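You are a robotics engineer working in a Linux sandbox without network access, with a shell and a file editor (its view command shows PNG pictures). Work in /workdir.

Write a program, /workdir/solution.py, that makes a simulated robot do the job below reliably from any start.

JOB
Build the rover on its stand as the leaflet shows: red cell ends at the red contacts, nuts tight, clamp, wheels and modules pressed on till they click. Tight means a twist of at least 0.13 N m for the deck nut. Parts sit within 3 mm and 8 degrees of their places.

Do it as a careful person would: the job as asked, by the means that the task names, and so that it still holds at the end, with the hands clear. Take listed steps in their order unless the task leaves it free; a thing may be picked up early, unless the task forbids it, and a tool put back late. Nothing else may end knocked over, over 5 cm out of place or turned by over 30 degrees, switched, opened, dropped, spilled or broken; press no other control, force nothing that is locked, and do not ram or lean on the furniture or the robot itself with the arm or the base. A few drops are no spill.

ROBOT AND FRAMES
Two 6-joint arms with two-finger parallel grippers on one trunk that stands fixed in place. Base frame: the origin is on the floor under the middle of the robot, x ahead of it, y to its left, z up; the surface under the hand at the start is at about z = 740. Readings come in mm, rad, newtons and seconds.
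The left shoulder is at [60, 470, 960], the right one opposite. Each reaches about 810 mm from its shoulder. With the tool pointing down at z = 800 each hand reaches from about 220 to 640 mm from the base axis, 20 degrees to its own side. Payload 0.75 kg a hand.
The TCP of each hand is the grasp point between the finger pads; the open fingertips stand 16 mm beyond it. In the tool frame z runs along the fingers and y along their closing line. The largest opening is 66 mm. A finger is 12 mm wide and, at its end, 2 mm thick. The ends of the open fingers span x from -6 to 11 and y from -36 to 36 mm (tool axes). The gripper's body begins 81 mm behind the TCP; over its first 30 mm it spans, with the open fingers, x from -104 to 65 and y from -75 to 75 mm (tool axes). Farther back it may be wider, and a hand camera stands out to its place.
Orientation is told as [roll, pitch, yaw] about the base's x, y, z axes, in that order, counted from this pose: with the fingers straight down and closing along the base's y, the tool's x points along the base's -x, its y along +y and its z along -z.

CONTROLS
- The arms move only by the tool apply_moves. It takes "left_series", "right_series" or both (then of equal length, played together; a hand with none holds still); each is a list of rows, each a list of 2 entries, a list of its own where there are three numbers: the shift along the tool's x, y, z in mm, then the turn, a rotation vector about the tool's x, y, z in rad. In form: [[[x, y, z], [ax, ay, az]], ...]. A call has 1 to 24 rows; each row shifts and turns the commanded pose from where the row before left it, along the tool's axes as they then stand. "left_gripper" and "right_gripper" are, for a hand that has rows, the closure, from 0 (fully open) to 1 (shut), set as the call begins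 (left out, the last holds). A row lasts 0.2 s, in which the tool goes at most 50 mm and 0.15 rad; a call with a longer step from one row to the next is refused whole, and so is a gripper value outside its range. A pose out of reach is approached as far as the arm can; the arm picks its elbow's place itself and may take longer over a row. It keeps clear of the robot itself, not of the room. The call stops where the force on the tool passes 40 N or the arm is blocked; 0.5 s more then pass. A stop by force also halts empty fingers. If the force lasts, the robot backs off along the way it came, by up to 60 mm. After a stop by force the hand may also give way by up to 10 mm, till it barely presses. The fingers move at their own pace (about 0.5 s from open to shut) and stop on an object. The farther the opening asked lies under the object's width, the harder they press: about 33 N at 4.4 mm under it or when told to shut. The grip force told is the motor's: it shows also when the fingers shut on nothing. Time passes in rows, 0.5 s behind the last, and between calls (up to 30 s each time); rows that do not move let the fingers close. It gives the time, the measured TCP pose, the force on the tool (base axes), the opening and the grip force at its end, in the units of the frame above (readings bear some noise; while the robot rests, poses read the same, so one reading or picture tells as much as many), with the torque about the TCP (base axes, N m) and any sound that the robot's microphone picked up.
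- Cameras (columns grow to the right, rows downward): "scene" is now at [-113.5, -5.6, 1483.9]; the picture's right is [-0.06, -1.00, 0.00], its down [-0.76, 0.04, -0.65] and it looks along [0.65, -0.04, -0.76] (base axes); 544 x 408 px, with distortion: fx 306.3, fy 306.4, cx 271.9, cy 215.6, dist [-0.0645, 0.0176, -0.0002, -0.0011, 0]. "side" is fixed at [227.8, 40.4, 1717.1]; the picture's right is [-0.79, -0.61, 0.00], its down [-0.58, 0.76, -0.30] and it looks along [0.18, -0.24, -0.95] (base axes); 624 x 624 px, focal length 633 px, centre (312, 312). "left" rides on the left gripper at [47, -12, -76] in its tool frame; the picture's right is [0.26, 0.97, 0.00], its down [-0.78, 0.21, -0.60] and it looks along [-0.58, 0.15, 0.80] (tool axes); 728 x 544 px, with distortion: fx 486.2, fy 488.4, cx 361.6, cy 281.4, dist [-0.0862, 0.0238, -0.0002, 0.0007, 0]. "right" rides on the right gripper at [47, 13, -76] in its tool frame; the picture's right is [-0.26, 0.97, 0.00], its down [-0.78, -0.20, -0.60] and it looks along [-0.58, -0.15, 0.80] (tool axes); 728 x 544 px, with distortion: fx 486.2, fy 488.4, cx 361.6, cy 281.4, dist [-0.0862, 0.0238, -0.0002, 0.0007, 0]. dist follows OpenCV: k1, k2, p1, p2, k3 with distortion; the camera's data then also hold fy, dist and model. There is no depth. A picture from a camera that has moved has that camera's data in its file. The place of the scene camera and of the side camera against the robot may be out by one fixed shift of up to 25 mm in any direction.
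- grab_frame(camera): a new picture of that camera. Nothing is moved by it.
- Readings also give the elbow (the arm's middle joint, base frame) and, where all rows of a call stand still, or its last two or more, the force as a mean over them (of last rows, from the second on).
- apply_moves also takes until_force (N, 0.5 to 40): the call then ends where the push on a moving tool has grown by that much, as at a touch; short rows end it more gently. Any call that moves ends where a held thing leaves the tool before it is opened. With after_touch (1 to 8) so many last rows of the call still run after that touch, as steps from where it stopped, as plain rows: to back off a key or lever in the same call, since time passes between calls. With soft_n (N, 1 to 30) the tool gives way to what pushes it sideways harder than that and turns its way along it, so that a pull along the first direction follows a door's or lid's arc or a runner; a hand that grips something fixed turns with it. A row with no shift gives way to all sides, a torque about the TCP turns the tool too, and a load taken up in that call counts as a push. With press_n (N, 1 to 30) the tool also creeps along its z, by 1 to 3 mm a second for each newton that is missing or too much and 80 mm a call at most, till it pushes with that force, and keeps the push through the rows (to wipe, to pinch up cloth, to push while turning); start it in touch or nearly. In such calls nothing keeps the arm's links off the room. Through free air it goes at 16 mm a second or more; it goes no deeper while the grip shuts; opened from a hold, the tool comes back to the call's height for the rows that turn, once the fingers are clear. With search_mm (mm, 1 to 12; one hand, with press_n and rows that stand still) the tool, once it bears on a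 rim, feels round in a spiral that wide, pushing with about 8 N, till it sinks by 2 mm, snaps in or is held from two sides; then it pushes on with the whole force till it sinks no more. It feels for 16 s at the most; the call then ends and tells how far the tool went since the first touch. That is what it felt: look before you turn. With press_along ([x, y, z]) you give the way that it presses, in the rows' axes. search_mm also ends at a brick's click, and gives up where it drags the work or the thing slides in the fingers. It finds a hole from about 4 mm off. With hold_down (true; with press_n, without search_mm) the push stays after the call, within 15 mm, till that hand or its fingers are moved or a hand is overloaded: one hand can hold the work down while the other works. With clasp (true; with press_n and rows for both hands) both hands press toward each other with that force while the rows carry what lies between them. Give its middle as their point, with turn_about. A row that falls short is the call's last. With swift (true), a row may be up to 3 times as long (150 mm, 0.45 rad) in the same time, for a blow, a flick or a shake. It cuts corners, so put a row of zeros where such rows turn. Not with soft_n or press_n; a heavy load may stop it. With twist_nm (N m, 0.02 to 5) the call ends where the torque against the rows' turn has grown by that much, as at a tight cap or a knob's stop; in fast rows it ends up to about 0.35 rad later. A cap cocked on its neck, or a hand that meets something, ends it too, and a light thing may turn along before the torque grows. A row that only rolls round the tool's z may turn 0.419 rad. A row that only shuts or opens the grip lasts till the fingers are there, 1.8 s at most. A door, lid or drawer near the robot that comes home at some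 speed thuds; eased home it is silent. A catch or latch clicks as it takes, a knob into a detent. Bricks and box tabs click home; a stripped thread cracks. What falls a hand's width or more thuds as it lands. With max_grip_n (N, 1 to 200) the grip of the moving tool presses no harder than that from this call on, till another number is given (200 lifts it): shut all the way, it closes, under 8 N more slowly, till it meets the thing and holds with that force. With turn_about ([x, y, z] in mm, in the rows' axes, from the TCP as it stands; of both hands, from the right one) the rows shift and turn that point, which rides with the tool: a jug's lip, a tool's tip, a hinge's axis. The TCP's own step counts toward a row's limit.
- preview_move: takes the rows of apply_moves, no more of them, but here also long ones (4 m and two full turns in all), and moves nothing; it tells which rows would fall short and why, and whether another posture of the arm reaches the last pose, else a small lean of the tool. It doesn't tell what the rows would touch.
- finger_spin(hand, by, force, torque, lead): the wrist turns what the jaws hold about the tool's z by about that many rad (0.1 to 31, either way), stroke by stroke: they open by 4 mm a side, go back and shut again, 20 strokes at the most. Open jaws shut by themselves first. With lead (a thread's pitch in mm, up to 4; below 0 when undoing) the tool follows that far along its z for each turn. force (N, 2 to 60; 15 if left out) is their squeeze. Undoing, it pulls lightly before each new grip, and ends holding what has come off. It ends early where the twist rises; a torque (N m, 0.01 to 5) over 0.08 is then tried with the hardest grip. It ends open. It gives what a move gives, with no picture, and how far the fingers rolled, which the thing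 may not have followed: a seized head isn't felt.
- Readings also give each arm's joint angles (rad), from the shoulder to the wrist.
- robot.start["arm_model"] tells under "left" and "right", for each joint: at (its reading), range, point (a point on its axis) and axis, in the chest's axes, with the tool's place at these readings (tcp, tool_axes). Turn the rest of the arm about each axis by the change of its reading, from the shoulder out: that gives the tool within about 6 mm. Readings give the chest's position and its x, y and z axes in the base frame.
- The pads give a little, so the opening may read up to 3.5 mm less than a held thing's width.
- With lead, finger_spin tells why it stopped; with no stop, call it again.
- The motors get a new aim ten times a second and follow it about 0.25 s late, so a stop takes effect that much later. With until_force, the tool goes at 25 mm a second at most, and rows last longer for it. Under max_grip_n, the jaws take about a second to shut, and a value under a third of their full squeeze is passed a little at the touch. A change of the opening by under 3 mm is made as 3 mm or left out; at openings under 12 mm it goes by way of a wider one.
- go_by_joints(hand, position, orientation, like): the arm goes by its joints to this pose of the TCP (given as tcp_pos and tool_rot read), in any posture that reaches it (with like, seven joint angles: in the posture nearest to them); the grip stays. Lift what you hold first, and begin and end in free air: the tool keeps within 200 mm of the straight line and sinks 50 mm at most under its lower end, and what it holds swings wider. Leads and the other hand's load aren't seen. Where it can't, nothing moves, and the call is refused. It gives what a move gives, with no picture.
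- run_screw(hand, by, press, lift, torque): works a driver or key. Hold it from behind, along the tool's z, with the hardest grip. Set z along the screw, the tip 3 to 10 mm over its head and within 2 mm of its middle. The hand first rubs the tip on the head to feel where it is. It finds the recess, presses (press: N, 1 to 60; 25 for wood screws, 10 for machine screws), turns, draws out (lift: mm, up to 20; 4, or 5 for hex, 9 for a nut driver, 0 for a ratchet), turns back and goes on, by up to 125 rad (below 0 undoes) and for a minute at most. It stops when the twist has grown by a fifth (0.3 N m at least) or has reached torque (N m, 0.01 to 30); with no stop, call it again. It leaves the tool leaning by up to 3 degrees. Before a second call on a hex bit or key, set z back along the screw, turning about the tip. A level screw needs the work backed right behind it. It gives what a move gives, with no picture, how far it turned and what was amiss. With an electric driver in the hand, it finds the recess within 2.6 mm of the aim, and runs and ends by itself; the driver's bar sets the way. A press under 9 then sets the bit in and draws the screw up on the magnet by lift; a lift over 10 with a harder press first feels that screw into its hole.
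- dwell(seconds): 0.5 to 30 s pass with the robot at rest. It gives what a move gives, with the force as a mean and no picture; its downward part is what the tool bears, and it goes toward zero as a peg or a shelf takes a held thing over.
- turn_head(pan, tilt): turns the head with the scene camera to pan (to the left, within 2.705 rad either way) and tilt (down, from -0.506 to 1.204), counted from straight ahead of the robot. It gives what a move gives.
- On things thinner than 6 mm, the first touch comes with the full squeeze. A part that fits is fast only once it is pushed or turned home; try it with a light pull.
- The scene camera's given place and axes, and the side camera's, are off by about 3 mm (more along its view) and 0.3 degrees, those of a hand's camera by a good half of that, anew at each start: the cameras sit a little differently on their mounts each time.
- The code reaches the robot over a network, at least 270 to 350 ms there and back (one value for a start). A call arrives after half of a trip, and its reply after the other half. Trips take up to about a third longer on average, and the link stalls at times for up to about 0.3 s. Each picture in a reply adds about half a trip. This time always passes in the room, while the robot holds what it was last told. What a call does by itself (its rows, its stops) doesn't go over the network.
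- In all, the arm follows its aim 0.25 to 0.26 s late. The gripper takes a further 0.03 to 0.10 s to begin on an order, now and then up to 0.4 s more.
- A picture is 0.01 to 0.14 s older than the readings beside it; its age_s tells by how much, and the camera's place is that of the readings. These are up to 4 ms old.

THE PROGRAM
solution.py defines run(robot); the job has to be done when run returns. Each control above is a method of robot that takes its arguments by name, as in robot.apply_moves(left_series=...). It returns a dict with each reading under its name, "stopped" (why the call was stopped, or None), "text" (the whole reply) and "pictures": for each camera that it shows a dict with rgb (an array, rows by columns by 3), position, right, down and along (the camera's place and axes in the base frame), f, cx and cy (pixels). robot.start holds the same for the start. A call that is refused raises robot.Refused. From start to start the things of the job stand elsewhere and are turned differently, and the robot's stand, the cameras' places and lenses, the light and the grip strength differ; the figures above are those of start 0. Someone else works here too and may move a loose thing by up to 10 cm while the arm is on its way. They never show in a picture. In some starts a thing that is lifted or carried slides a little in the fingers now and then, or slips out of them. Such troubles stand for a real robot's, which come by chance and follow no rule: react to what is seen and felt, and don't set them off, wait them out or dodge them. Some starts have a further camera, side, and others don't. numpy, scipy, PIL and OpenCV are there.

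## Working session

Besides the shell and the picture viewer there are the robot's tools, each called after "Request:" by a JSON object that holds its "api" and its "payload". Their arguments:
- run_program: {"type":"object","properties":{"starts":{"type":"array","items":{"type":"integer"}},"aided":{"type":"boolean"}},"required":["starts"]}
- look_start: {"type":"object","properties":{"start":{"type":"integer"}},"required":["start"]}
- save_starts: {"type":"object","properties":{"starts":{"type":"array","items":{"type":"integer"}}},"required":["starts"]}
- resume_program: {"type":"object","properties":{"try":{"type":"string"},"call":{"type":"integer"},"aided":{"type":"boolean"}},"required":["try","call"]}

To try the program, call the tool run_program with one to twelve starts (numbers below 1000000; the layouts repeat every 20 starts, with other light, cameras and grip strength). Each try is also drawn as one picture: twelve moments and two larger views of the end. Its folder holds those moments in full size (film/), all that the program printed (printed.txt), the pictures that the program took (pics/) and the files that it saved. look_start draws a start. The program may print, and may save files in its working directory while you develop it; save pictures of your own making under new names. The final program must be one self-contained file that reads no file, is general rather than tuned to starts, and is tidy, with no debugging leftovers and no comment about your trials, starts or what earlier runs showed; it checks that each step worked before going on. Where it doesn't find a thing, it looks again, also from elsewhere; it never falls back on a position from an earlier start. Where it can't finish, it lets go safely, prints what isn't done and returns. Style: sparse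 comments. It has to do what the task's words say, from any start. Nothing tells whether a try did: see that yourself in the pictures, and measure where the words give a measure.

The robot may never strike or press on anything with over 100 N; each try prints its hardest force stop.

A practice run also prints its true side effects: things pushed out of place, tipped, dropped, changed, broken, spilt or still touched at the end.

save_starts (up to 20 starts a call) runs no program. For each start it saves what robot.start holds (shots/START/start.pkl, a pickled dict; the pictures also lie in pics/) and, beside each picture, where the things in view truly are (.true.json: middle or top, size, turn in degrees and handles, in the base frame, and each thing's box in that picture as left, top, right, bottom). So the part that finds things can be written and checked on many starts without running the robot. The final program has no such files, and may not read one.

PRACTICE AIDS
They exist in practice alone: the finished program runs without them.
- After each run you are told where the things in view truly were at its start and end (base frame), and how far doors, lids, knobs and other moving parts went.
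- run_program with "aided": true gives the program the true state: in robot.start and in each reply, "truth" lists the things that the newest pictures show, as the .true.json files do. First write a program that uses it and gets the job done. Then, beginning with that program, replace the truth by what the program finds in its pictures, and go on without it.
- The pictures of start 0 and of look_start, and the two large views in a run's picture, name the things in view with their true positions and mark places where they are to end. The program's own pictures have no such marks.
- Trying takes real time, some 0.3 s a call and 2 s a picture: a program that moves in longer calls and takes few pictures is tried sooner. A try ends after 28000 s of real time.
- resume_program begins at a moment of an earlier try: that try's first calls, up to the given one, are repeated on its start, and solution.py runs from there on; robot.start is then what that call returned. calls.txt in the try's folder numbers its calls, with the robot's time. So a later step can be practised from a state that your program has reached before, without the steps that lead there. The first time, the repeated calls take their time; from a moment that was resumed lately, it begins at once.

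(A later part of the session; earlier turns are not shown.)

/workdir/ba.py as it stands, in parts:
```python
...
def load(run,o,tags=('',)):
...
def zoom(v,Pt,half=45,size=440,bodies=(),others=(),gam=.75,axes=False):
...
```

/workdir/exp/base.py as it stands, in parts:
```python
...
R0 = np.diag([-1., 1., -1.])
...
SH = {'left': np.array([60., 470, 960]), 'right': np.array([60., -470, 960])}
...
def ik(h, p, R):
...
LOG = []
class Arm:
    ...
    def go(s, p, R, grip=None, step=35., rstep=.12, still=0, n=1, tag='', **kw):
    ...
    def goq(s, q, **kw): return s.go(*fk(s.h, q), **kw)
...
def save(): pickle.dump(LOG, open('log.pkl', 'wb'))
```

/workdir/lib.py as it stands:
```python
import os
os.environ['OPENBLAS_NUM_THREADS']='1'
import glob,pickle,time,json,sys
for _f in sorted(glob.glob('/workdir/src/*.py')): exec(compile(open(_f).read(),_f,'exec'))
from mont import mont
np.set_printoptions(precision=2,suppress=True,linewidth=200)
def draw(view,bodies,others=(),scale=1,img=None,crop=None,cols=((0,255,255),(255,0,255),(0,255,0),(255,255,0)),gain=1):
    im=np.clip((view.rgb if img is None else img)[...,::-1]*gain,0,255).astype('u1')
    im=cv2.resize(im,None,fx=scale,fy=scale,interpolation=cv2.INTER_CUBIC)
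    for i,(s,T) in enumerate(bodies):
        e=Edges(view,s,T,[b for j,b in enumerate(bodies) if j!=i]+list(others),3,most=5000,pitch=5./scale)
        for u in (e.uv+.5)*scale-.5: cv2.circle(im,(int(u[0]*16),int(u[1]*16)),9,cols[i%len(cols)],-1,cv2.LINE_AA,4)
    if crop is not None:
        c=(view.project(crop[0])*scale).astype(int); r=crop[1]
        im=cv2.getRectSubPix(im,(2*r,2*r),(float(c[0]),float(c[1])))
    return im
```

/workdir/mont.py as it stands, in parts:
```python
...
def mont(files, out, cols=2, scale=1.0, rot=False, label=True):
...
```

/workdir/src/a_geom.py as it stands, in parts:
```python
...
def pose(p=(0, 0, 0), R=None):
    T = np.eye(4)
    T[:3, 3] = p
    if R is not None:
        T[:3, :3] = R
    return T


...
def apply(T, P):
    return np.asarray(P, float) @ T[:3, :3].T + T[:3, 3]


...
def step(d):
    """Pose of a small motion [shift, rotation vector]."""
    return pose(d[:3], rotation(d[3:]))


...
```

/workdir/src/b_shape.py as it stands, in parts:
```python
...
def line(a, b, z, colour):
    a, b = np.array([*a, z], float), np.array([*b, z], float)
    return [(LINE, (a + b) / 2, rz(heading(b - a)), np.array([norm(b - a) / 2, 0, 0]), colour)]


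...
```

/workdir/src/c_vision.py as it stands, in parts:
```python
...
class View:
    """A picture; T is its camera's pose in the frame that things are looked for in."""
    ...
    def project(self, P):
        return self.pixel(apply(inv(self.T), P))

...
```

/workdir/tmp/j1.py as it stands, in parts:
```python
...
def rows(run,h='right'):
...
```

View /workdir/tmp/m.png

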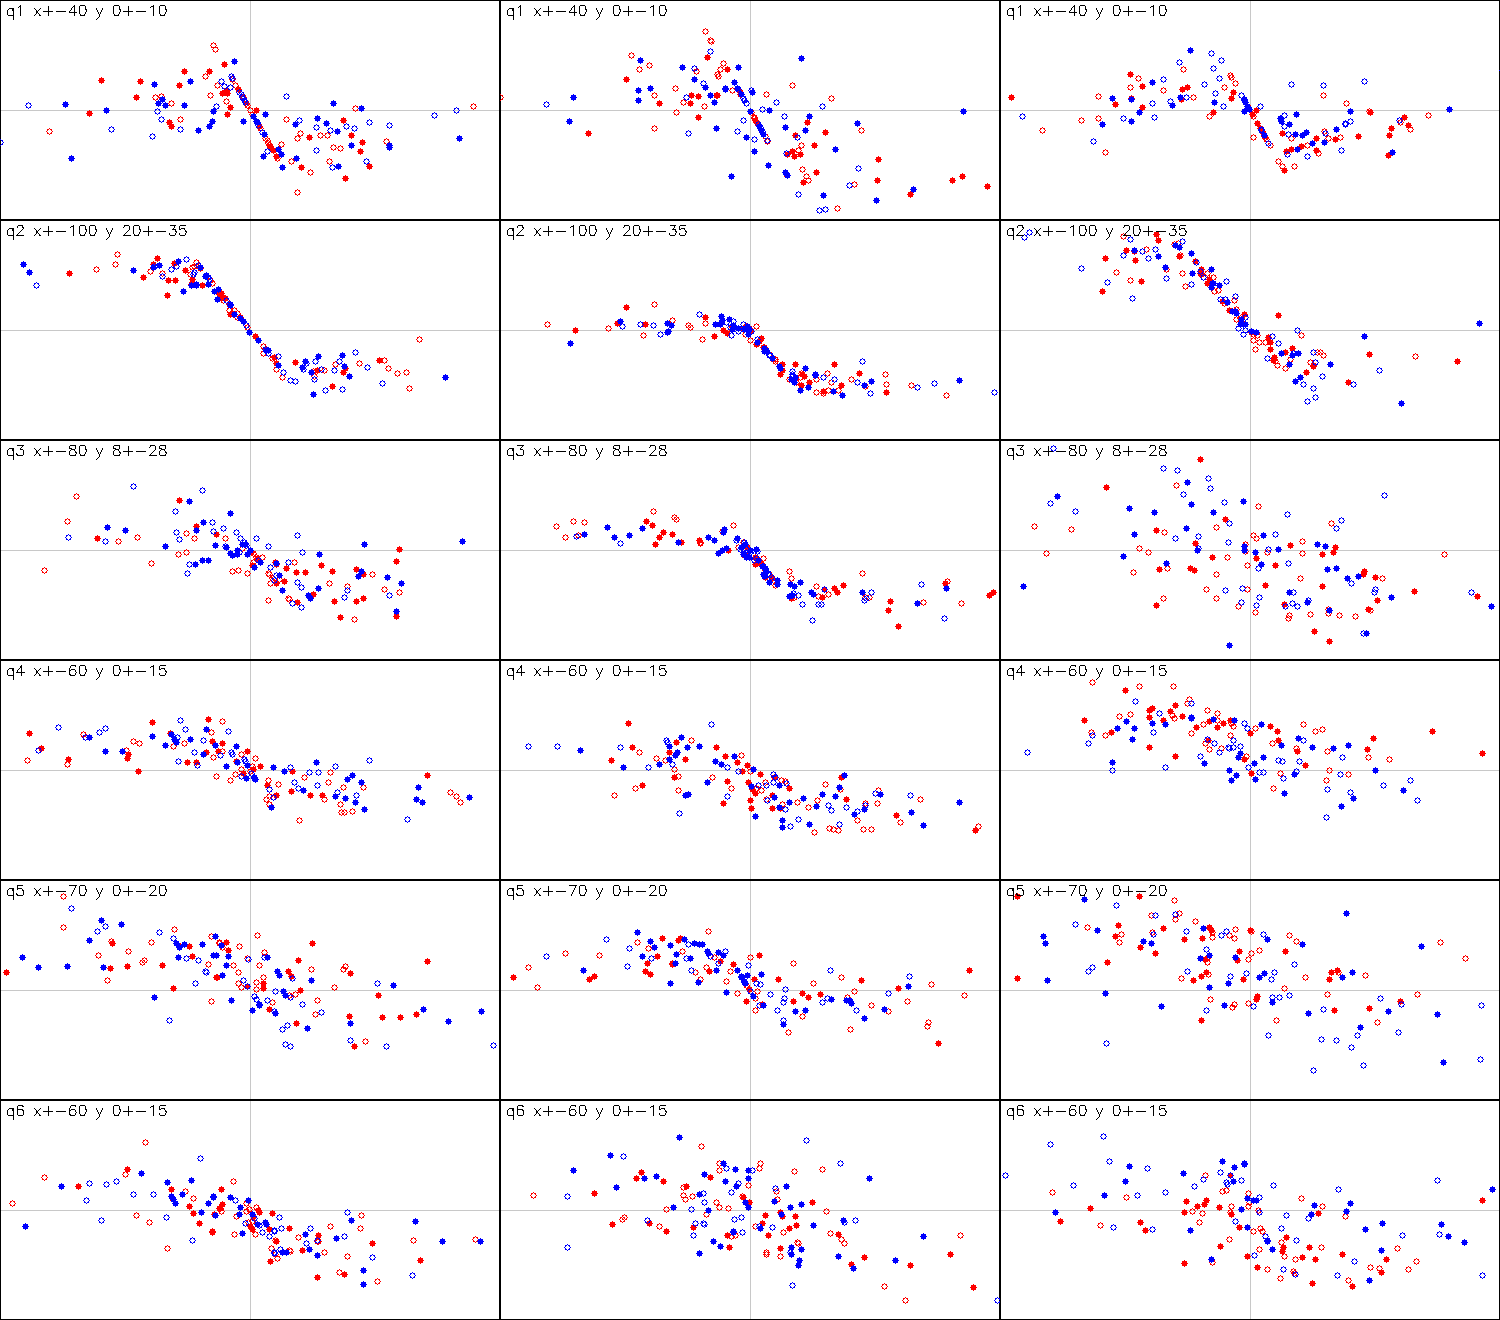

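```bash
cd /workdir && cat > tmp/g3.py <<'E'
from ba import *
ims=[]
for l in pickle.load(open('runs/006_start9/log.pkl','rb')):
    if l['kind']!='pic': continue
    v=View(l['pic']); v.raw=l['pic']['rgb']; r=l['r']
    T=pose(r['right_tcp_pos'],Rotation.from_euler('xyz',r['right_tool_rot']).as_matrix()@DOWN); v.T=inv(T)@v.T
    ims.append(zoom(v,[0,0,-85],130,400,gam=.55))
mont(ims,'tmp/m.png',4)
E
./py tmp/g3.py
cat > exp/e5.py <<'E'
def run(robot):
    start = int(os.getcwd().split('start')[-1])
    A = {h: Arm(robot, h) for h in SH}
    def sync(a, p, R):
        r = robot.go_by_joints(hand=a.h, position=list(map(float, p)), orientation=list(Rot.from_matrix(R @ R0).as_euler('xyz')))
        a.p, a.R, a.r = np.array(p, float), R, r
    def dwell(s): LOG.append(dict(kind='dwell', h='right', p=a.p, R=a.R, tag='', r=robot.dwell(seconds=s)))
    rng = np.random.default_rng(start)
    a = A['right']; sync(A['left'], [330, 330, 1000], R0)
    if start == 4:
        p = np.array([520., -150, 880]); sync(a, p, R0); q0 = ik('right', p, R0); d = np.array([.02, .07, .06, .03, .04, .03])
        for k in range(24):
            for i in range(3 if k >= 8 else 0): a.goq(q0 + rng.normal(size=6) * d * .6, n=int(rng.choice([1, 4])), tag='x')
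            a.goq(q0 - d, n=4, tag='B'); a.goq(q0, n=[4, 12][k % 2], tag='A')
        for i in range(6): dwell(10)
        a.goq(q0 + d, n=4); a.goq(q0, n=4)
        for i in range(6): dwell(10)
    else:
        for p in ([290., -140, 775], [520., -240, 783]):
            p = np.array(p); sync(a, p + [0, 0, 90], R0); a.go(p + [0, 0, 50], R0, grip=1.); a.go(p, R0)
            for k in range(1, 40):
                r = a.go(p - [0, 0, 1.5 * k], R0, still=2, tag='down')
                if r['right_force'][2] > 28 or r['stopped']: break
            dwell(10)
            for j in range(k - 1, -12, -2): a.go(p - [0, 0, 1.5 * j], R0, still=2, tag='up')
            r = a.go(p - [0, 0, 45], R0, n=20, until_force=8., tag='until'); print(r['text'])
            r = robot.apply_moves(right_series=[[[0, 0, 0], [0, 0, 0]]] * 15, press_n=20.); print(r['text'])
            r = robot.apply_moves(right_series=[[[0, 0, -40], [0, 0, 0]]] * 2); print(r['text'][:120])
    save()
E
cat exp/base.py exp/e5.py > solution.py
```

```text
(no output)
```

View /workdir/tmp/m.png

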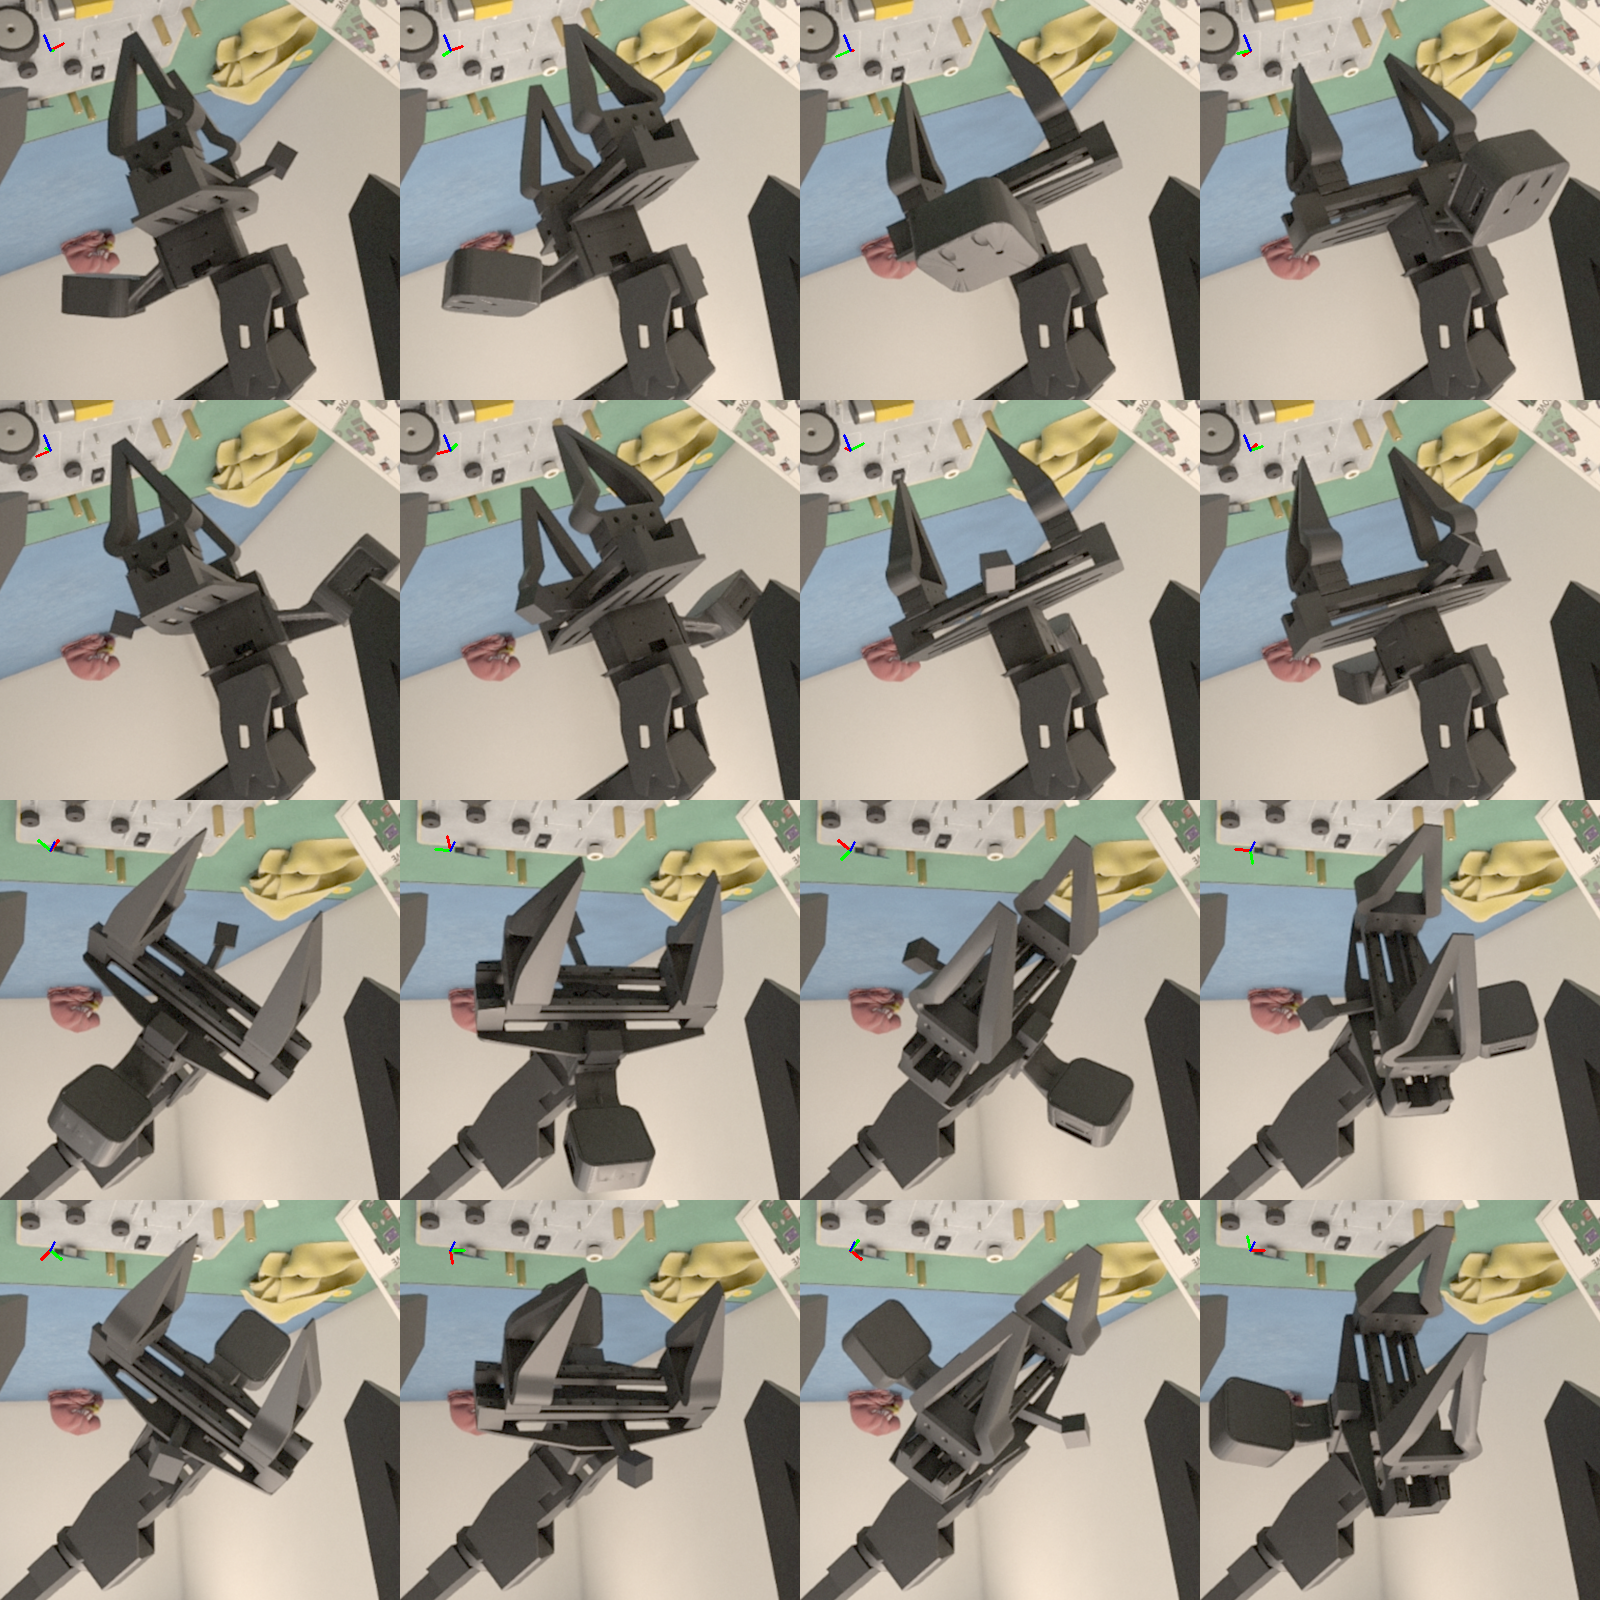

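Request:
{"api": "run_program", "payload": {"starts": [4,8], "aided": true}}

```text
start 4: the program ran to its end; ended at 301 s after 112 calls; force stops 0; side effects: none; picture: runs/007_start4/film.png
truly, at the start (base frame, mm): gear motor middle [446.0, 9.0, 759.0], turned 167.0 degrees; rover cell middle [526.0, 10.0, 757.0], turned 7.0 degrees; gear motor middle [446.0, -289.0, 759.0], turned 13.0 degrees; rover cell middle [566.0, 10.0, 757.0], turned -173.0 degrees; deck spacer middle [575.0, -411.0, 765.0], turned -119.0 degrees; deck spacer middle [510.0, -545.0, 757.0], turned -134.0 degrees; deck spacer middle [499.0, -327.0, 765.0], turned -128.0 degrees; deck spacer middle [427.0, -473.0, 765.0], turned -62.0 degrees; rover deck middle [483.0, 135.0, 772.0], turned -90.0 degrees; rover wheel middle [372.0, 2.0, 774.0], turned 71.0 degrees; rover wheel middle [372.0, -282.0, 774.0], turned 111.0 degrees; motor clamp middle [560.0, -305.0, 753.0], turned -90.0 degrees; deck nut middle [412.0, -350.0, 754.0], turned -90.0 degrees; deck nut middle [429.0, -556.0, 746.0], turned 88.0 degrees; deck nut middle [364.0, -350.0, 754.0], turned -90.0 degrees; deck nut middle [335.0, -475.0, 754.0], turned 80.0 degrees
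truly, at the end (base frame, mm): gear motor middle [446.0, 9.0, 759.0], turned 167.0 degrees; rover cell middle [526.0, 10.0, 757.0], turned 7.0 degrees; gear motor middle [446.0, -289.0, 759.0], turned 13.0 degrees; rover cell middle [566.0, 10.0, 757.0], turned -173.0 degrees; deck spacer middle [575.0, -411.0, 765.0], turned -119.0 degrees; deck spacer middle [510.0, -545.0, 757.0], turned -134.0 degrees; deck spacer middle [499.0, -327.0, 765.0], turned -128.0 degrees; deck spacer middle [427.0, -473.0, 765.0], turned -62.0 degrees; rover deck middle [483.0, 135.0, 772.0], turned -90.0 degrees; rover wheel middle [372.0, 2.0, 774.0], turned 71.0 degrees; rover wheel middle [372.0, -282.0, 774.0], turned 111.0 degrees; motor clamp middle [560.0, -305.0, 753.0], turned -90.0 degrees; deck nut middle [412.0, -350.0, 754.0], turned -90.0 degrees; deck nut middle [429.0, -556.0, 746.0], turned 88.0 degrees; deck nut middle [364.0, -350.0, 754.0], turned -90.0 degrees; deck nut middle [335.0, -475.0, 754.0], turned 80.0 degrees

start 8: the program ran to its end; ended at 157 s after 85 calls; force stops 0; side effects: none; picture: runs/007_start8/film.png
truly, at the start (base frame, mm): gear motor middle [446.0, 9.0, 759.0], turned 167.0 degrees; rover cell middle [526.0, 10.0, 757.0], turned 8.0 degrees; gear motor middle [446.0, -289.0, 759.0], turned 13.0 degrees; rover cell middle [566.0, 10.0, 757.0], turned -172.0 degrees; deck spacer middle [558.0, -407.0, 765.0], turned 36.0 degrees; deck spacer middle [473.0, -498.0, 757.0], turned -23.0 degrees; deck spacer middle [470.0, -355.0, 765.0], turned -90.0 degrees; deck spacer middle [435.0, -471.0, 765.0], turned -18.0 degrees; rover deck middle [483.0, 135.0, 772.0], turned -90.0 degrees; rover wheel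 middle [372.0, 2.0, 774.0], turned 72.0 degrees; rover wheel middle [372.0, -282.0, 774.0], turned 109.0 degrees; motor clamp middle [562.0, -290.0, 753.0], turned 76.0 degrees; deck nut middle [423.0, -354.0, 754.0], turned 100.0 degrees; deck nut middle [412.0, -400.0, 754.0], turned -90.0 degrees; deck nut middle [364.0, -350.0, 754.0], turned -90.0 degrees; deck nut middle [336.0, -451.0, 754.0], turned 148.0 degrees
truly, at the end (base frame, mm): gear motor middle [447.0, 9.0, 759.0], turned 167.0 degrees; rover cell middle [527.0, 10.0, 757.0], turned 8.0 degrees; gear motor middle [447.0, -289.0, 759.0], turned 13.0 degrees; rover cell middle [567.0, 10.0, 757.0], turned -172.0 degrees; deck spacer middle [559.0, -407.0, 765.0], turned 36.0 degrees; deck spacer middle [473.0, -498.0, 757.0], turned -23.0 degrees; deck spacer middle [471.0, -355.0, 765.0], turned -90.0 degrees; deck spacer middle [436.0, -471.0, 765.0], turned -18.0 degrees; rover deck middle [484.0, 135.0, 772.0], turned -90.0 degrees; rover wheel middle [373.0, 2.0, 774.0], turned 73.0 degrees; rover wheel middle [373.0, -282.0, 774.0], turned 109.0 degrees; motor clamp middle [563.0, -290.0, 753.0], turned 76.0 degrees; deck nut middle [424.0, -354.0, 754.0], turned 100.0 degrees; deck nut middle [413.0, -400.0, 754.0], turned -90.0 degrees; deck nut middle [365.0, -350.0, 754.0], turned -90.0 degrees; deck nut middle [337.0, -451.0, 754.0], turned 148.0 degrees
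.003, 0.712, 0.956]
right_elbow: [180.1, -299.0, 1184.0]
right joints allow a turn about the tool's z of: [2.094, -4.014]
chest position: [-0.2, -0.0, 960.0]
chest axes: [[1.0, 0.0, 0.0003], [0.0, 1.0, 0.0001], [-0.0003, -0.0001, 1.0]]
head pan, tilt: [-0.298, 0.738]
t: 76.9
left_tcp_pos: [328.9, 330.7, 995.1]
left_tool_rot: [0.007, 0.012, -0.003]
left_force: [0.2, 0.4, -0.3]
left_mome
STOP stopped in row 13 (right hand): the force on the tool changed by as much as was asked; the commanded pose now lies on the row's line, as far along as the tool got
t: 152.0
left_tcp_pos: [328.9, 330.8, 995.4]
left_tool_rot: [0.007, 0.012, -0.003]
left_force: [-0.8, -0.4, 0.4]
left_moment: [0.0, 0.0, -0.01]
left_gripper_width: 66.0
left_grasp_force: 0.1
left_joint angles: [0.478, -0.15, 0.0, 1.958, 0.0, 1.347, 0.473]
left_elbow: [72.1, 463.9, 1265.9]
right_tcp_pos: [518.0, -241.8, 762.5]
right_tool_rot: [-0.005, 0.014, -0.002]
right_force: [-2.2, 0.1, 5.1]
right_moment: [0.05, -0.04, 0.01]
right_gripper_width: 0.0
right_grasp_force: 25.4
right_joint angles: [0.463, 0.82, 0.0, 1.309, 0.002, 1.028, 0.463]
right_elbow: [292.9, -354.3, 1121.1]
right joints allow a turn about the tool's z of: [2.443, -3.491]
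chest position: [-0.2, -0.2, 960.0]
chest axes: [[1.0, 0.0, 0.0002], [0.0, 1.0, 0.0], [-0.0002, 0.0, 1.0]]
head pan, tilt: [-0.298, 0.738]
stopped in row 13 (right hand): the force on the tool changed by as much as was asked; the commanded pose now lies on the row's line, as far along as the tool got
t: 155.8
left_tcp_pos: [328.9, 330.7, 995.4]
left_tool_rot: [0.007, 0.012, -0.003]
left_force: [0.5, 0.1, 0.0]
left_mean force: [-0.16, -0.1, 0.03]
left_moment: [-0.02, -0.02, 0.02]
left_gripper_width: 66.0
left_grasp_force: 0.0
left_joint angles: [0.478, -0.15, 0.0, 1.958, 0.0, 1.347, 0.473]
left_elbow: [72.1, 463.9, 1265.9]
right_tcp_pos: [518.6, -241.5, 762.1]
right_tool_rot: [-0.004, 0.009, -0.002]
right_force: [-10.6, -5.2, 19.6]
right_mean force: [-11.29, -5.49, 19.51]
right_moment: [-0.14, 0.21, 0.0]
right_gripper_width: 0.0
right_grasp_force: 25.1
right_joint angles: [0.463, 0.82, 0.0, 1.309, 0.002, 1.021, 0.463]
right_elbow: [292.9, -354.3, 1121.1]
right joints allow a turn about the tool's z of: [2.443, -3.491]
chest position: [-0.5, -0.2, 960.0]
chest axes: [[1.0, 0.0, 0.0006], [0.0, 1.0, 0.0], [-0.0006, 0.0, 1.0]]
head pan, tilt: [-0.298, 0.738]
t: 157.2
left_tcp_pos: [328.9, 330.8, 995.4]
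left_tool_rot: [0.007, 0.012, -0.003]
left_force: [0.2, 0.2, -0.4]
left_mom
```

```bash
cd /workdir && cat > tmp/j4.py <<'E'
import sys; sys.path.insert(0,'tmp')
from j1 import *
L=pickle.load(open('runs/007_start4/log.pkl','rb')); R=rows('007_start4')
for l,s in zip(L,R):
    if l['tag']=='A' or l['kind']=='dwell': r=l['r']; print(l['kind'][0],int(s.t),np.round((s.qj-s.qc)*1e3).astype(int),np.array(r['right_tcp_pos'])-l['p'],np.array(r['right_tool_rot'])*1e3,np.round(s.tau[:3],1))
L=pickle.load(open('runs/007_start8/log.pkl','rb')); R=rows('007_start8')
for l,s in list(zip(L,R))[::1]:
    r=l['r']
    if l['p'][0]>500 and l['p'][2]<775: print(l['tag'],l['p'][2],np.round((s.qj-s.qc)*1e3).astype(int),np.array(r['right_tcp_pos'])-[520,-240,0],r['right_force'],np.round(s.tau,1)[[0,1,2,4]])
E
./py tmp/j4.py
```

```text
m 7 [ 1  6  0 -3 -2 -2] [-0.4 -0.7 -3.6] [-5.  3.  2.] [ 0.2 -1.  -0.6]
m 12 [-4 11 -1  0  0 -6] [ 0.4 -2.4 -6. ] [-7.  9.  2.] [-0.2  0.6  0.9]
m 15 [-2 11 -8 -2  3 -4] [ 0.9 -1.3 -3.2] [-5.  3.  2.] [-0.3 -1.  -0.7]
m 20 [-4  8  0 -2 -4 -8] [ 0.9 -2.2 -4.6] [-5.  3.  3.] [-0.  -0.8 -0.3]
m 23 [-4  1 11 -3 -7 -8] [ 0.2 -3.7 -4. ] [-7.  2.  2.] [-0.3 -0.5 -0.4]
m 28 [-2 11 -1 -3  5 -4] [-0.7 -2.5 -6. ] [-12.  10.   3.] [ 0.4 -0.4  0.5]
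m 31 [-1  8 -3 -3  3 -4] [-0.3 -1.3 -3.5] [-9.  5.  3.] [-0.2 -0.4 -0.3]
m 36 [-4  3 13 -2 -2 -8] [-1.  -3.9 -4.8] [-9.  9.  4.] [ 0.2 -1.5 -1. ]
m 43 [-2  8 -1 -3  5  1] [-0.4 -2.9 -4.2] [-11.   9.  -4.] [-0.5 -0.4 -0.6]
m 53 [-2 11 -7 -3  7 -6] [ 0.2 -2.4 -4.7] [-10.   9.   3.] [-0.4 -0.9 -0.3]
m 61 [-4 10 -7 -5  3 -8] [ 1.4 -2.6 -3.1] [-7.  1.  4.] [ 0.2 -0.3 -0.2]
m 70 [-2  6 -1 -3  5  1] [-0.4 -2.6 -3.3] [-10.   7.  -4.] [-0.  -0.6 -0.3]
m 78 [-4  6 -3 -3  7 -6] [ 0.3 -2.8 -2.9] [-8.  7.  2.] [-0.1 -1.  -0.7]
m 87 [-6 10  0 -2  7 -4] [-0.5 -4.3 -5.9] [-12.  14.   0.] [-0.3 -1.2 -1.1]
m 95 [ -2  13 -12  -2  12  -2] [ 0.2 -2.2 -3.9] [-9. 10. -2.] [-0.1 -0.9 -0.5]
m 104 [-2 10  2 -2  5 -1] [-1.4 -2.5 -5.2] [-11.  12.  -1.] [-0.3 -1.2 -0.7]
m 110 [-4 11 -8  2  5 -1] [ 0.4 -1.8 -4. ] [-3.  9. -3.] [ 0.4 -0.9 -0.6]
m 119 [-6 10 -3 -2  5 -2] [ 0.8 -3.5 -4.5] [-9.  9. -3.] [-0.  -0.7 -0.4]
m 126 [-2 11  0 -2  5  5] [-0.8 -2.6 -5.5] [-11.  12.  -7.] [0.4 0.6 0.8]
m 135 [ -4  15 -12   2  16  -6] [ 0.  -2.9 -4.2] [-8. 14.  0.] [0.1 0.2 0.5]
m 142 [ -1  13 -14  -2  14   6] [-0.5 -1.  -2.8] [-9.  9. -7.] [ 0.1 -0.3 -0.5]
m 151 [-6 13 -8  3 10 -4] [ 0.2 -3.3 -4.4] [-7. 14. -3.] [ 0.  -0.5  0.1]
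m 159 [ -2  17 -20  -3  17  -1] [ 0.7 -1.2 -3.2] [-10.   9.  -2.] [ 0.4 -0.7 -0.7]
m 168 [ -4  13 -12   3  12  -6] [ 0.2 -2.4 -3.6] [-5. 14.  0.] [-0.1 -0.7 -0.5]
d 178 [-4 17 -7  3 12 -6] [-1.5 -2.6 -7.1] [-11.  21.   0.] [-0.6 -0.1 -0.2]
d 189 [-4 18 -5  3 12 -6] [-2.1 -2.8 -8.7] [-12.  25.   0.] [0.2 0.4 0.4]
d 200 [-2 20 -3  5 12 -6] [-2.6 -2.6 -9.8] [-12.  26.   0.] [ 0.1 -0.5 -0.2]
d 211 [-2 20 -3  5 12 -6] [ -2.8  -2.6 -10.4] [-14.  28.   0.] [ 0.2 -0.4  0. ]
d 222 [-2 22 -3  5 12 -6] [ -2.9  -2.5 -10.8] [-14.  28.   2.] [-0.   0.2  0.2]
d 232 [-2 22 -3  5 12 -6] [ -2.9  -2.6 -10.9] [-14.  28.   2.] [-0.4  0.1  0.2]
d 247 [ 5 39 -7  2 23 12] [ -7.3  -1.5 -19.6] [-31.  45.  -9.] [-0.   0.9  0.3]
d 257 [  5  36 -10   0  24  12] [ -6.1  -1.5 -16.6] [-28.  40.  -9.] [0.2 0.4 0.1]
d 268 [  3  34 -12   0  24  12] [ -5.6  -1.3 -14.8] [-26.  37. -11.] [ 0.2  0.3 -0.1]
d 279 [  3  32 -12   0  24  12] [ -5.1  -1.4 -13.7] [-26.  35. -11.] [0.8 0.3 0.1]
d 290 [  3  31 -14   0  24  12] [ -4.8  -1.4 -13. ] [-26.  35. -11.] [ 0.4 -0.1 -0.1]
d 301 [  3  31 -14   0  24  12] [ -4.6  -1.5 -12.5] [-25.  33. -11.] [0.3 0.3 0. ]
down 774.0 [-1  7  3  2  3 -1] [ -2.8  -2.4 769.9] [0.4, -0.3, 0.6] [-0.3 -0.2 -0.1  0.1]
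down 772.5 [-1  9  5  2  5 -1] [ -3.7  -2.7 766.7] [-1.4, -0.1, 1.5] [ 0.3 -0.4  0.2  0.4]
down 771.0 [-1 10  5  2  6 -1] [ -4.2  -3.  765. ] [-1.3, -0.4, 1.6] [ 0.1 -0.4  0.2  0.4]
down 769.5 [-1  8  5  2  5 -1] [ -3.6  -2.8 764.2] [-1.3, -1.1, 0.7] [-0.2  0.1  0.5  0.4]
down 768.0 [-1  9  5  2  5 -1] [ -3.5  -2.6 762.9] [-1.6, -1.0, 1.0] [-0.1 -0.1  0.5  0.5]
down 766.5 [-1  7  4  2  6 -1] [ -3.5  -2.6 762.7] [-1.8, -1.1, 3.9] [-0.1 -1.5 -0.1  0.5]
down 765.0 [-1  4  4  2  9 -1] [ -3.4  -2.6 762.6] [-3.1, -1.4, 6.4] [ 0.1 -2.5 -0.3  0.8]
down 763.5 [-1  1  4  2 12 -1] [ -3.4  -2.6 762.6] [-5.8, -2.4, 9.6] [ 0.2 -3.5  0.   1.4]
down 762.0 [-1 -2  2  2 15 -1] [ -3.3  -2.6 762.5] [-6.0, -3.0, 12.0] [-0.  -4.7 -0.5  1.5]
down 760.5 [-1 -5  2  2 18 -1] [ -3.2  -2.6 762.5] [-10.5, -5.6, 14.3] [-0.2 -4.9  0.7  2.5]
down 759.0 [-3 -6  2  2 21 -1] [ -3.2  -2.6 762.5] [-9.6, -5.6, 16.4] [-0.4 -6.   0.1  2.5]
down 757.5 [-3 -9  2  2 24 -1] [ -3.1  -2.6 762.4] [-11.3, -6.5, 18.8] [-0.4 -6.8  0.1  2.8]
down 756.0 [ -3 -12   2   2  27  -1] [ -3.   -2.6 762.4] [-12.4, -6.2, 19.9] [-0.  -7.2  0.2  3.1]
down 754.5 [ -3 -15   2   2  30  -1] [ -2.9  -2.7 762.1] [-14.5, -7.5, 23.9] [-0.2 -8.7  0.1  3.6]
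down 753.0 [ -3 -18   3   2  33  -1] [ -2.8  -2.7 762.1] [-16.6, -8.5, 25.7] [-0.1 -9.1  0.5  4.1]
down 751.5 [ -3 -21   3   2  34  -1] [ -2.8  -2.7 762. ] [-15.6, -7.6, 29.2] [  0.  -11.1  -0.7   3.9]
 751.5 [ -3 -21   3   2  32  -1] [ -2.5  -2.5 762. ] [-16.7, -9.1, 30.0] [ -0.4 -11.3  -0.4   4.1]
up 753.0 [ -3 -18   3   2  30  -1] [ -2.4  -2.5 762. ] [-16.8, -7.8, 27.3] [  0.2 -10.1  -0.    4. ]
up 756.0 [ -3 -12   2   2  24  -1] [ -2.5  -2.4 762.1] [-13.7, -7.1, 24.5] [-0.2 -9.4 -0.5  3.2]
up 759.0 [-3 -6  2  2 20 -1] [ -2.5  -2.4 762.1] [-11.4, -5.6, 20.1] [-0.  -7.7 -0.4  2.6]
up 762.0 [-3  0  0  2 14 -1] [ -2.6  -2.4 762.2] [-9.9, -4.5, 15.3] [ 0.2 -5.7  0.1  2.2]
up 765.0 [-3  6  0  2  8 -1] [ -2.7  -2.3 762.3] [-4.8, -2.4, 10.8] [-0.  -4.5 -0.8  1. ]
up 768.0 [-1 11  1  2  3 -1] [ -2.7  -2.3 762.4] [-3.1, -1.2, 7.4] [ 0.1 -3.2 -0.8  0.6]
up 771.0 [-1 17  1  2 -3 -1] [ -2.8  -2.3 762.4] [-0.5, 0.1, 2.4] [ 0.1 -1.3 -0.6 -0.1]
up 774.0 [-1 23  1  2 -2 -1] [ -4.2  -2.7 762.5] [1.0, 0.2, -1.0] [-0.1  0.2 -0.2 -0.3]
until 738.0 [ -1 -47   0   2  62  -1] [ -2.   -1.8 762.5] [-2.2, 0.1, 5.1] [ 0.6 -2.3 -0.7  0.3]
```

```bash
cd /workdir
cat > tmp/g3.py <<'E'
from ba import *
V=[]
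for l in pickle.load(open('runs/006_start9/log.pkl','rb')):
    if l['kind']!='pic': continue
    v=View(l['pic']); v.raw=l['pic']['rgb']; r=l['r']
    T=pose(r['right_tcp_pos'],Rotation.from_euler('xyz',r['right_tool_rot']).as_matrix()@DOWN); v.T=inv(T)@v.T; V.append(v)
# space carving after a per-group shift
def dark(v): return cv2.GaussianBlur(v.raw.astype('f').max(2),(0,0),.8)<125
M=[dark(v) for v in V]
g=np.stack(np.meshgrid(np.arange(-125,80,2.),np.arange(-90,91,2.),np.arange(-215,25,2.),indexing='ij'),-1)
def carve(G,sh):
    n=np.zeros(G.shape[:-1],int)
    for i,(v,m) in enumerate(zip(V,M)):
        u=(v.project(G)+sh[i//8]).round().astype(int); ok=(u[...,0]>=0)&(u[...,0]<728)&(u[...,1]>=0)&(u[...,1]<544)
        n+=ok&~m[u[...,1].clip(0,543),u[...,0].clip(0,727)]
    return n
sh=np.zeros((2,2)); G=g[::2,::2,50::2].reshape(-1,3); G=G[carve(G,sh)<5]; best=0
for s in (8,4,2,1):
    for k in range(4):
        for d in (-s,s,-s,s):
            t=sh.copy(); t.flat[k]+=d; c=(carve(G,t)==0).sum()
            if c>best: best,sh=c,t
print(sh)
occ=carve(g,sh)<=1
ims=[]
for ax,(x0,name) in ((1,(-125,'x')),(0,(-90,'y'))):
    im=occ.sum(ax).T; im=cv2.resize((255-np.clip(im*3+60*(im>0),0,255)).astype('u1'),None,fx=7,fy=7,interpolation=0); im=cv2.cvtColor(im,cv2.COLOR_GRAY2BGR)
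    for t in range(-220,100,20):
        u=int((t-x0+1)*3.5); w=int((t+216)*3.5); cv2.line(im,(u,0),(u,900),(0,0,255)); cv2.line(im,(0,w),(900,w),(0,0,255)); cv2.putText(im,str(t),(u+2,12),0,.4,(255,0,0)); cv2.putText(im,str(t),(2,w-2),0,.4,(255,0,0))
    ims.append(im)
cv2.imwrite('tmp/m.png',np.hstack(ims))
E
./py tmp/g3.py
```

```text
[[ 8. 12.]
 [-8.  4.]]
```

View /workdir/tmp/m.png

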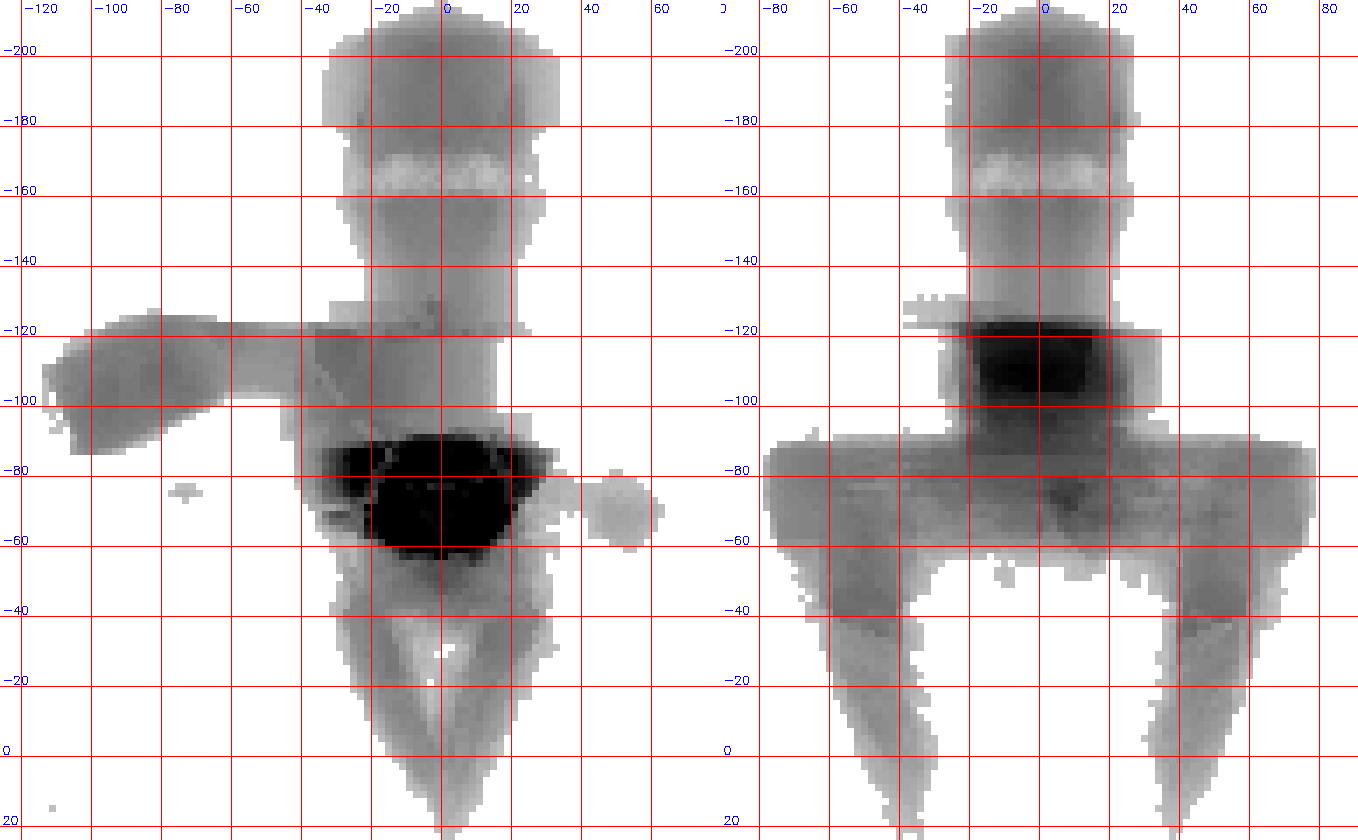

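```bash
cd /workdir && cat > tmp/g4.py <<'E'
from ba import *
V=[]
for l in pickle.load(open('runs/006_start9/log.pkl','rb')):
    if l['kind']!='pic': continue
    v=View(l['pic']); v.raw=l['pic']['rgb']; r=l['r']
    T=pose(r['right_tcp_pos'],Rotation.from_euler('xyz',r['right_tool_rot']).as_matrix()@DOWN); v.T=inv(T)@v.T; V.append(v)
cal=pickle.load(open('tmp/cal.pkl','rb'))
# sections: z, x0, x1, inner, outer
FING=[(16,-2.4,7.7,0,2),(-45,-22,27,4.5,25)]
def wire(w):
    L=[]
    for s in (-1,1):
        S=[np.array([(x,s*(w/2+y),z) for x,y in ((a,i),(b,i),(b,o),(a,o))]) for z,a,b,i,o in FING]
        for A in S: L+=[(A[k],A[k-1]) for k in range(4)]
        for A,B in zip(S,S[1:]): L+=list(zip(A,B))
    return L
def bx(x,y,z):
    C=np.array(list(itertools.product(x,y,z)),float); return [(C[i],C[j]) for i in range(8) for j in range(i) if bin(i^j).count('1')==1]
def show(v,L,Pt,half,size):
    im=zoom(v,Pt,half,size,gam=.55); s=size/(2*half*v.focal[0]/apply(inv(v.T),Pt)[2]); c=v.project(np.array(Pt,float))
    for a,b in L:
        u=(v.project(a+(b-a)*np.linspace(0,1,30)[:,None])-c)*s+size/2
        cv2.polylines(im,[(u*16).astype(np.int32)],0,(0,255,255),1,cv2.LINE_AA,4)
    return im
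ims=[]
for i in (0,2,6,4):
    v=V[i]; v.T=pose([1,0,-11])@v.T
    ims.append(show(v,wire(66)+bx((-20,20),(-75,75),(-103,-72))+bx((46,62),(6,20),(-90,-74))+bx((-112,-62),(-22,22),(-138,-98)),[0,0,-55],95,600))
for run,h,k in (('005_start3','right',2),('005_start9','left',1)):
    v=[v for v in load(run,(0,0,0),('grip',)) if v.h==h][k]; v.T=inv(v.tool)@v.read@step(cal[run,h][6:12])
    ims.append(show(v,wire(v.r[h+'_gripper_width']),[0,0,-10],55,600))
mont(ims,'tmp/m.png',3)
E
./py tmp/g4.py
```

```text
(no output)
```

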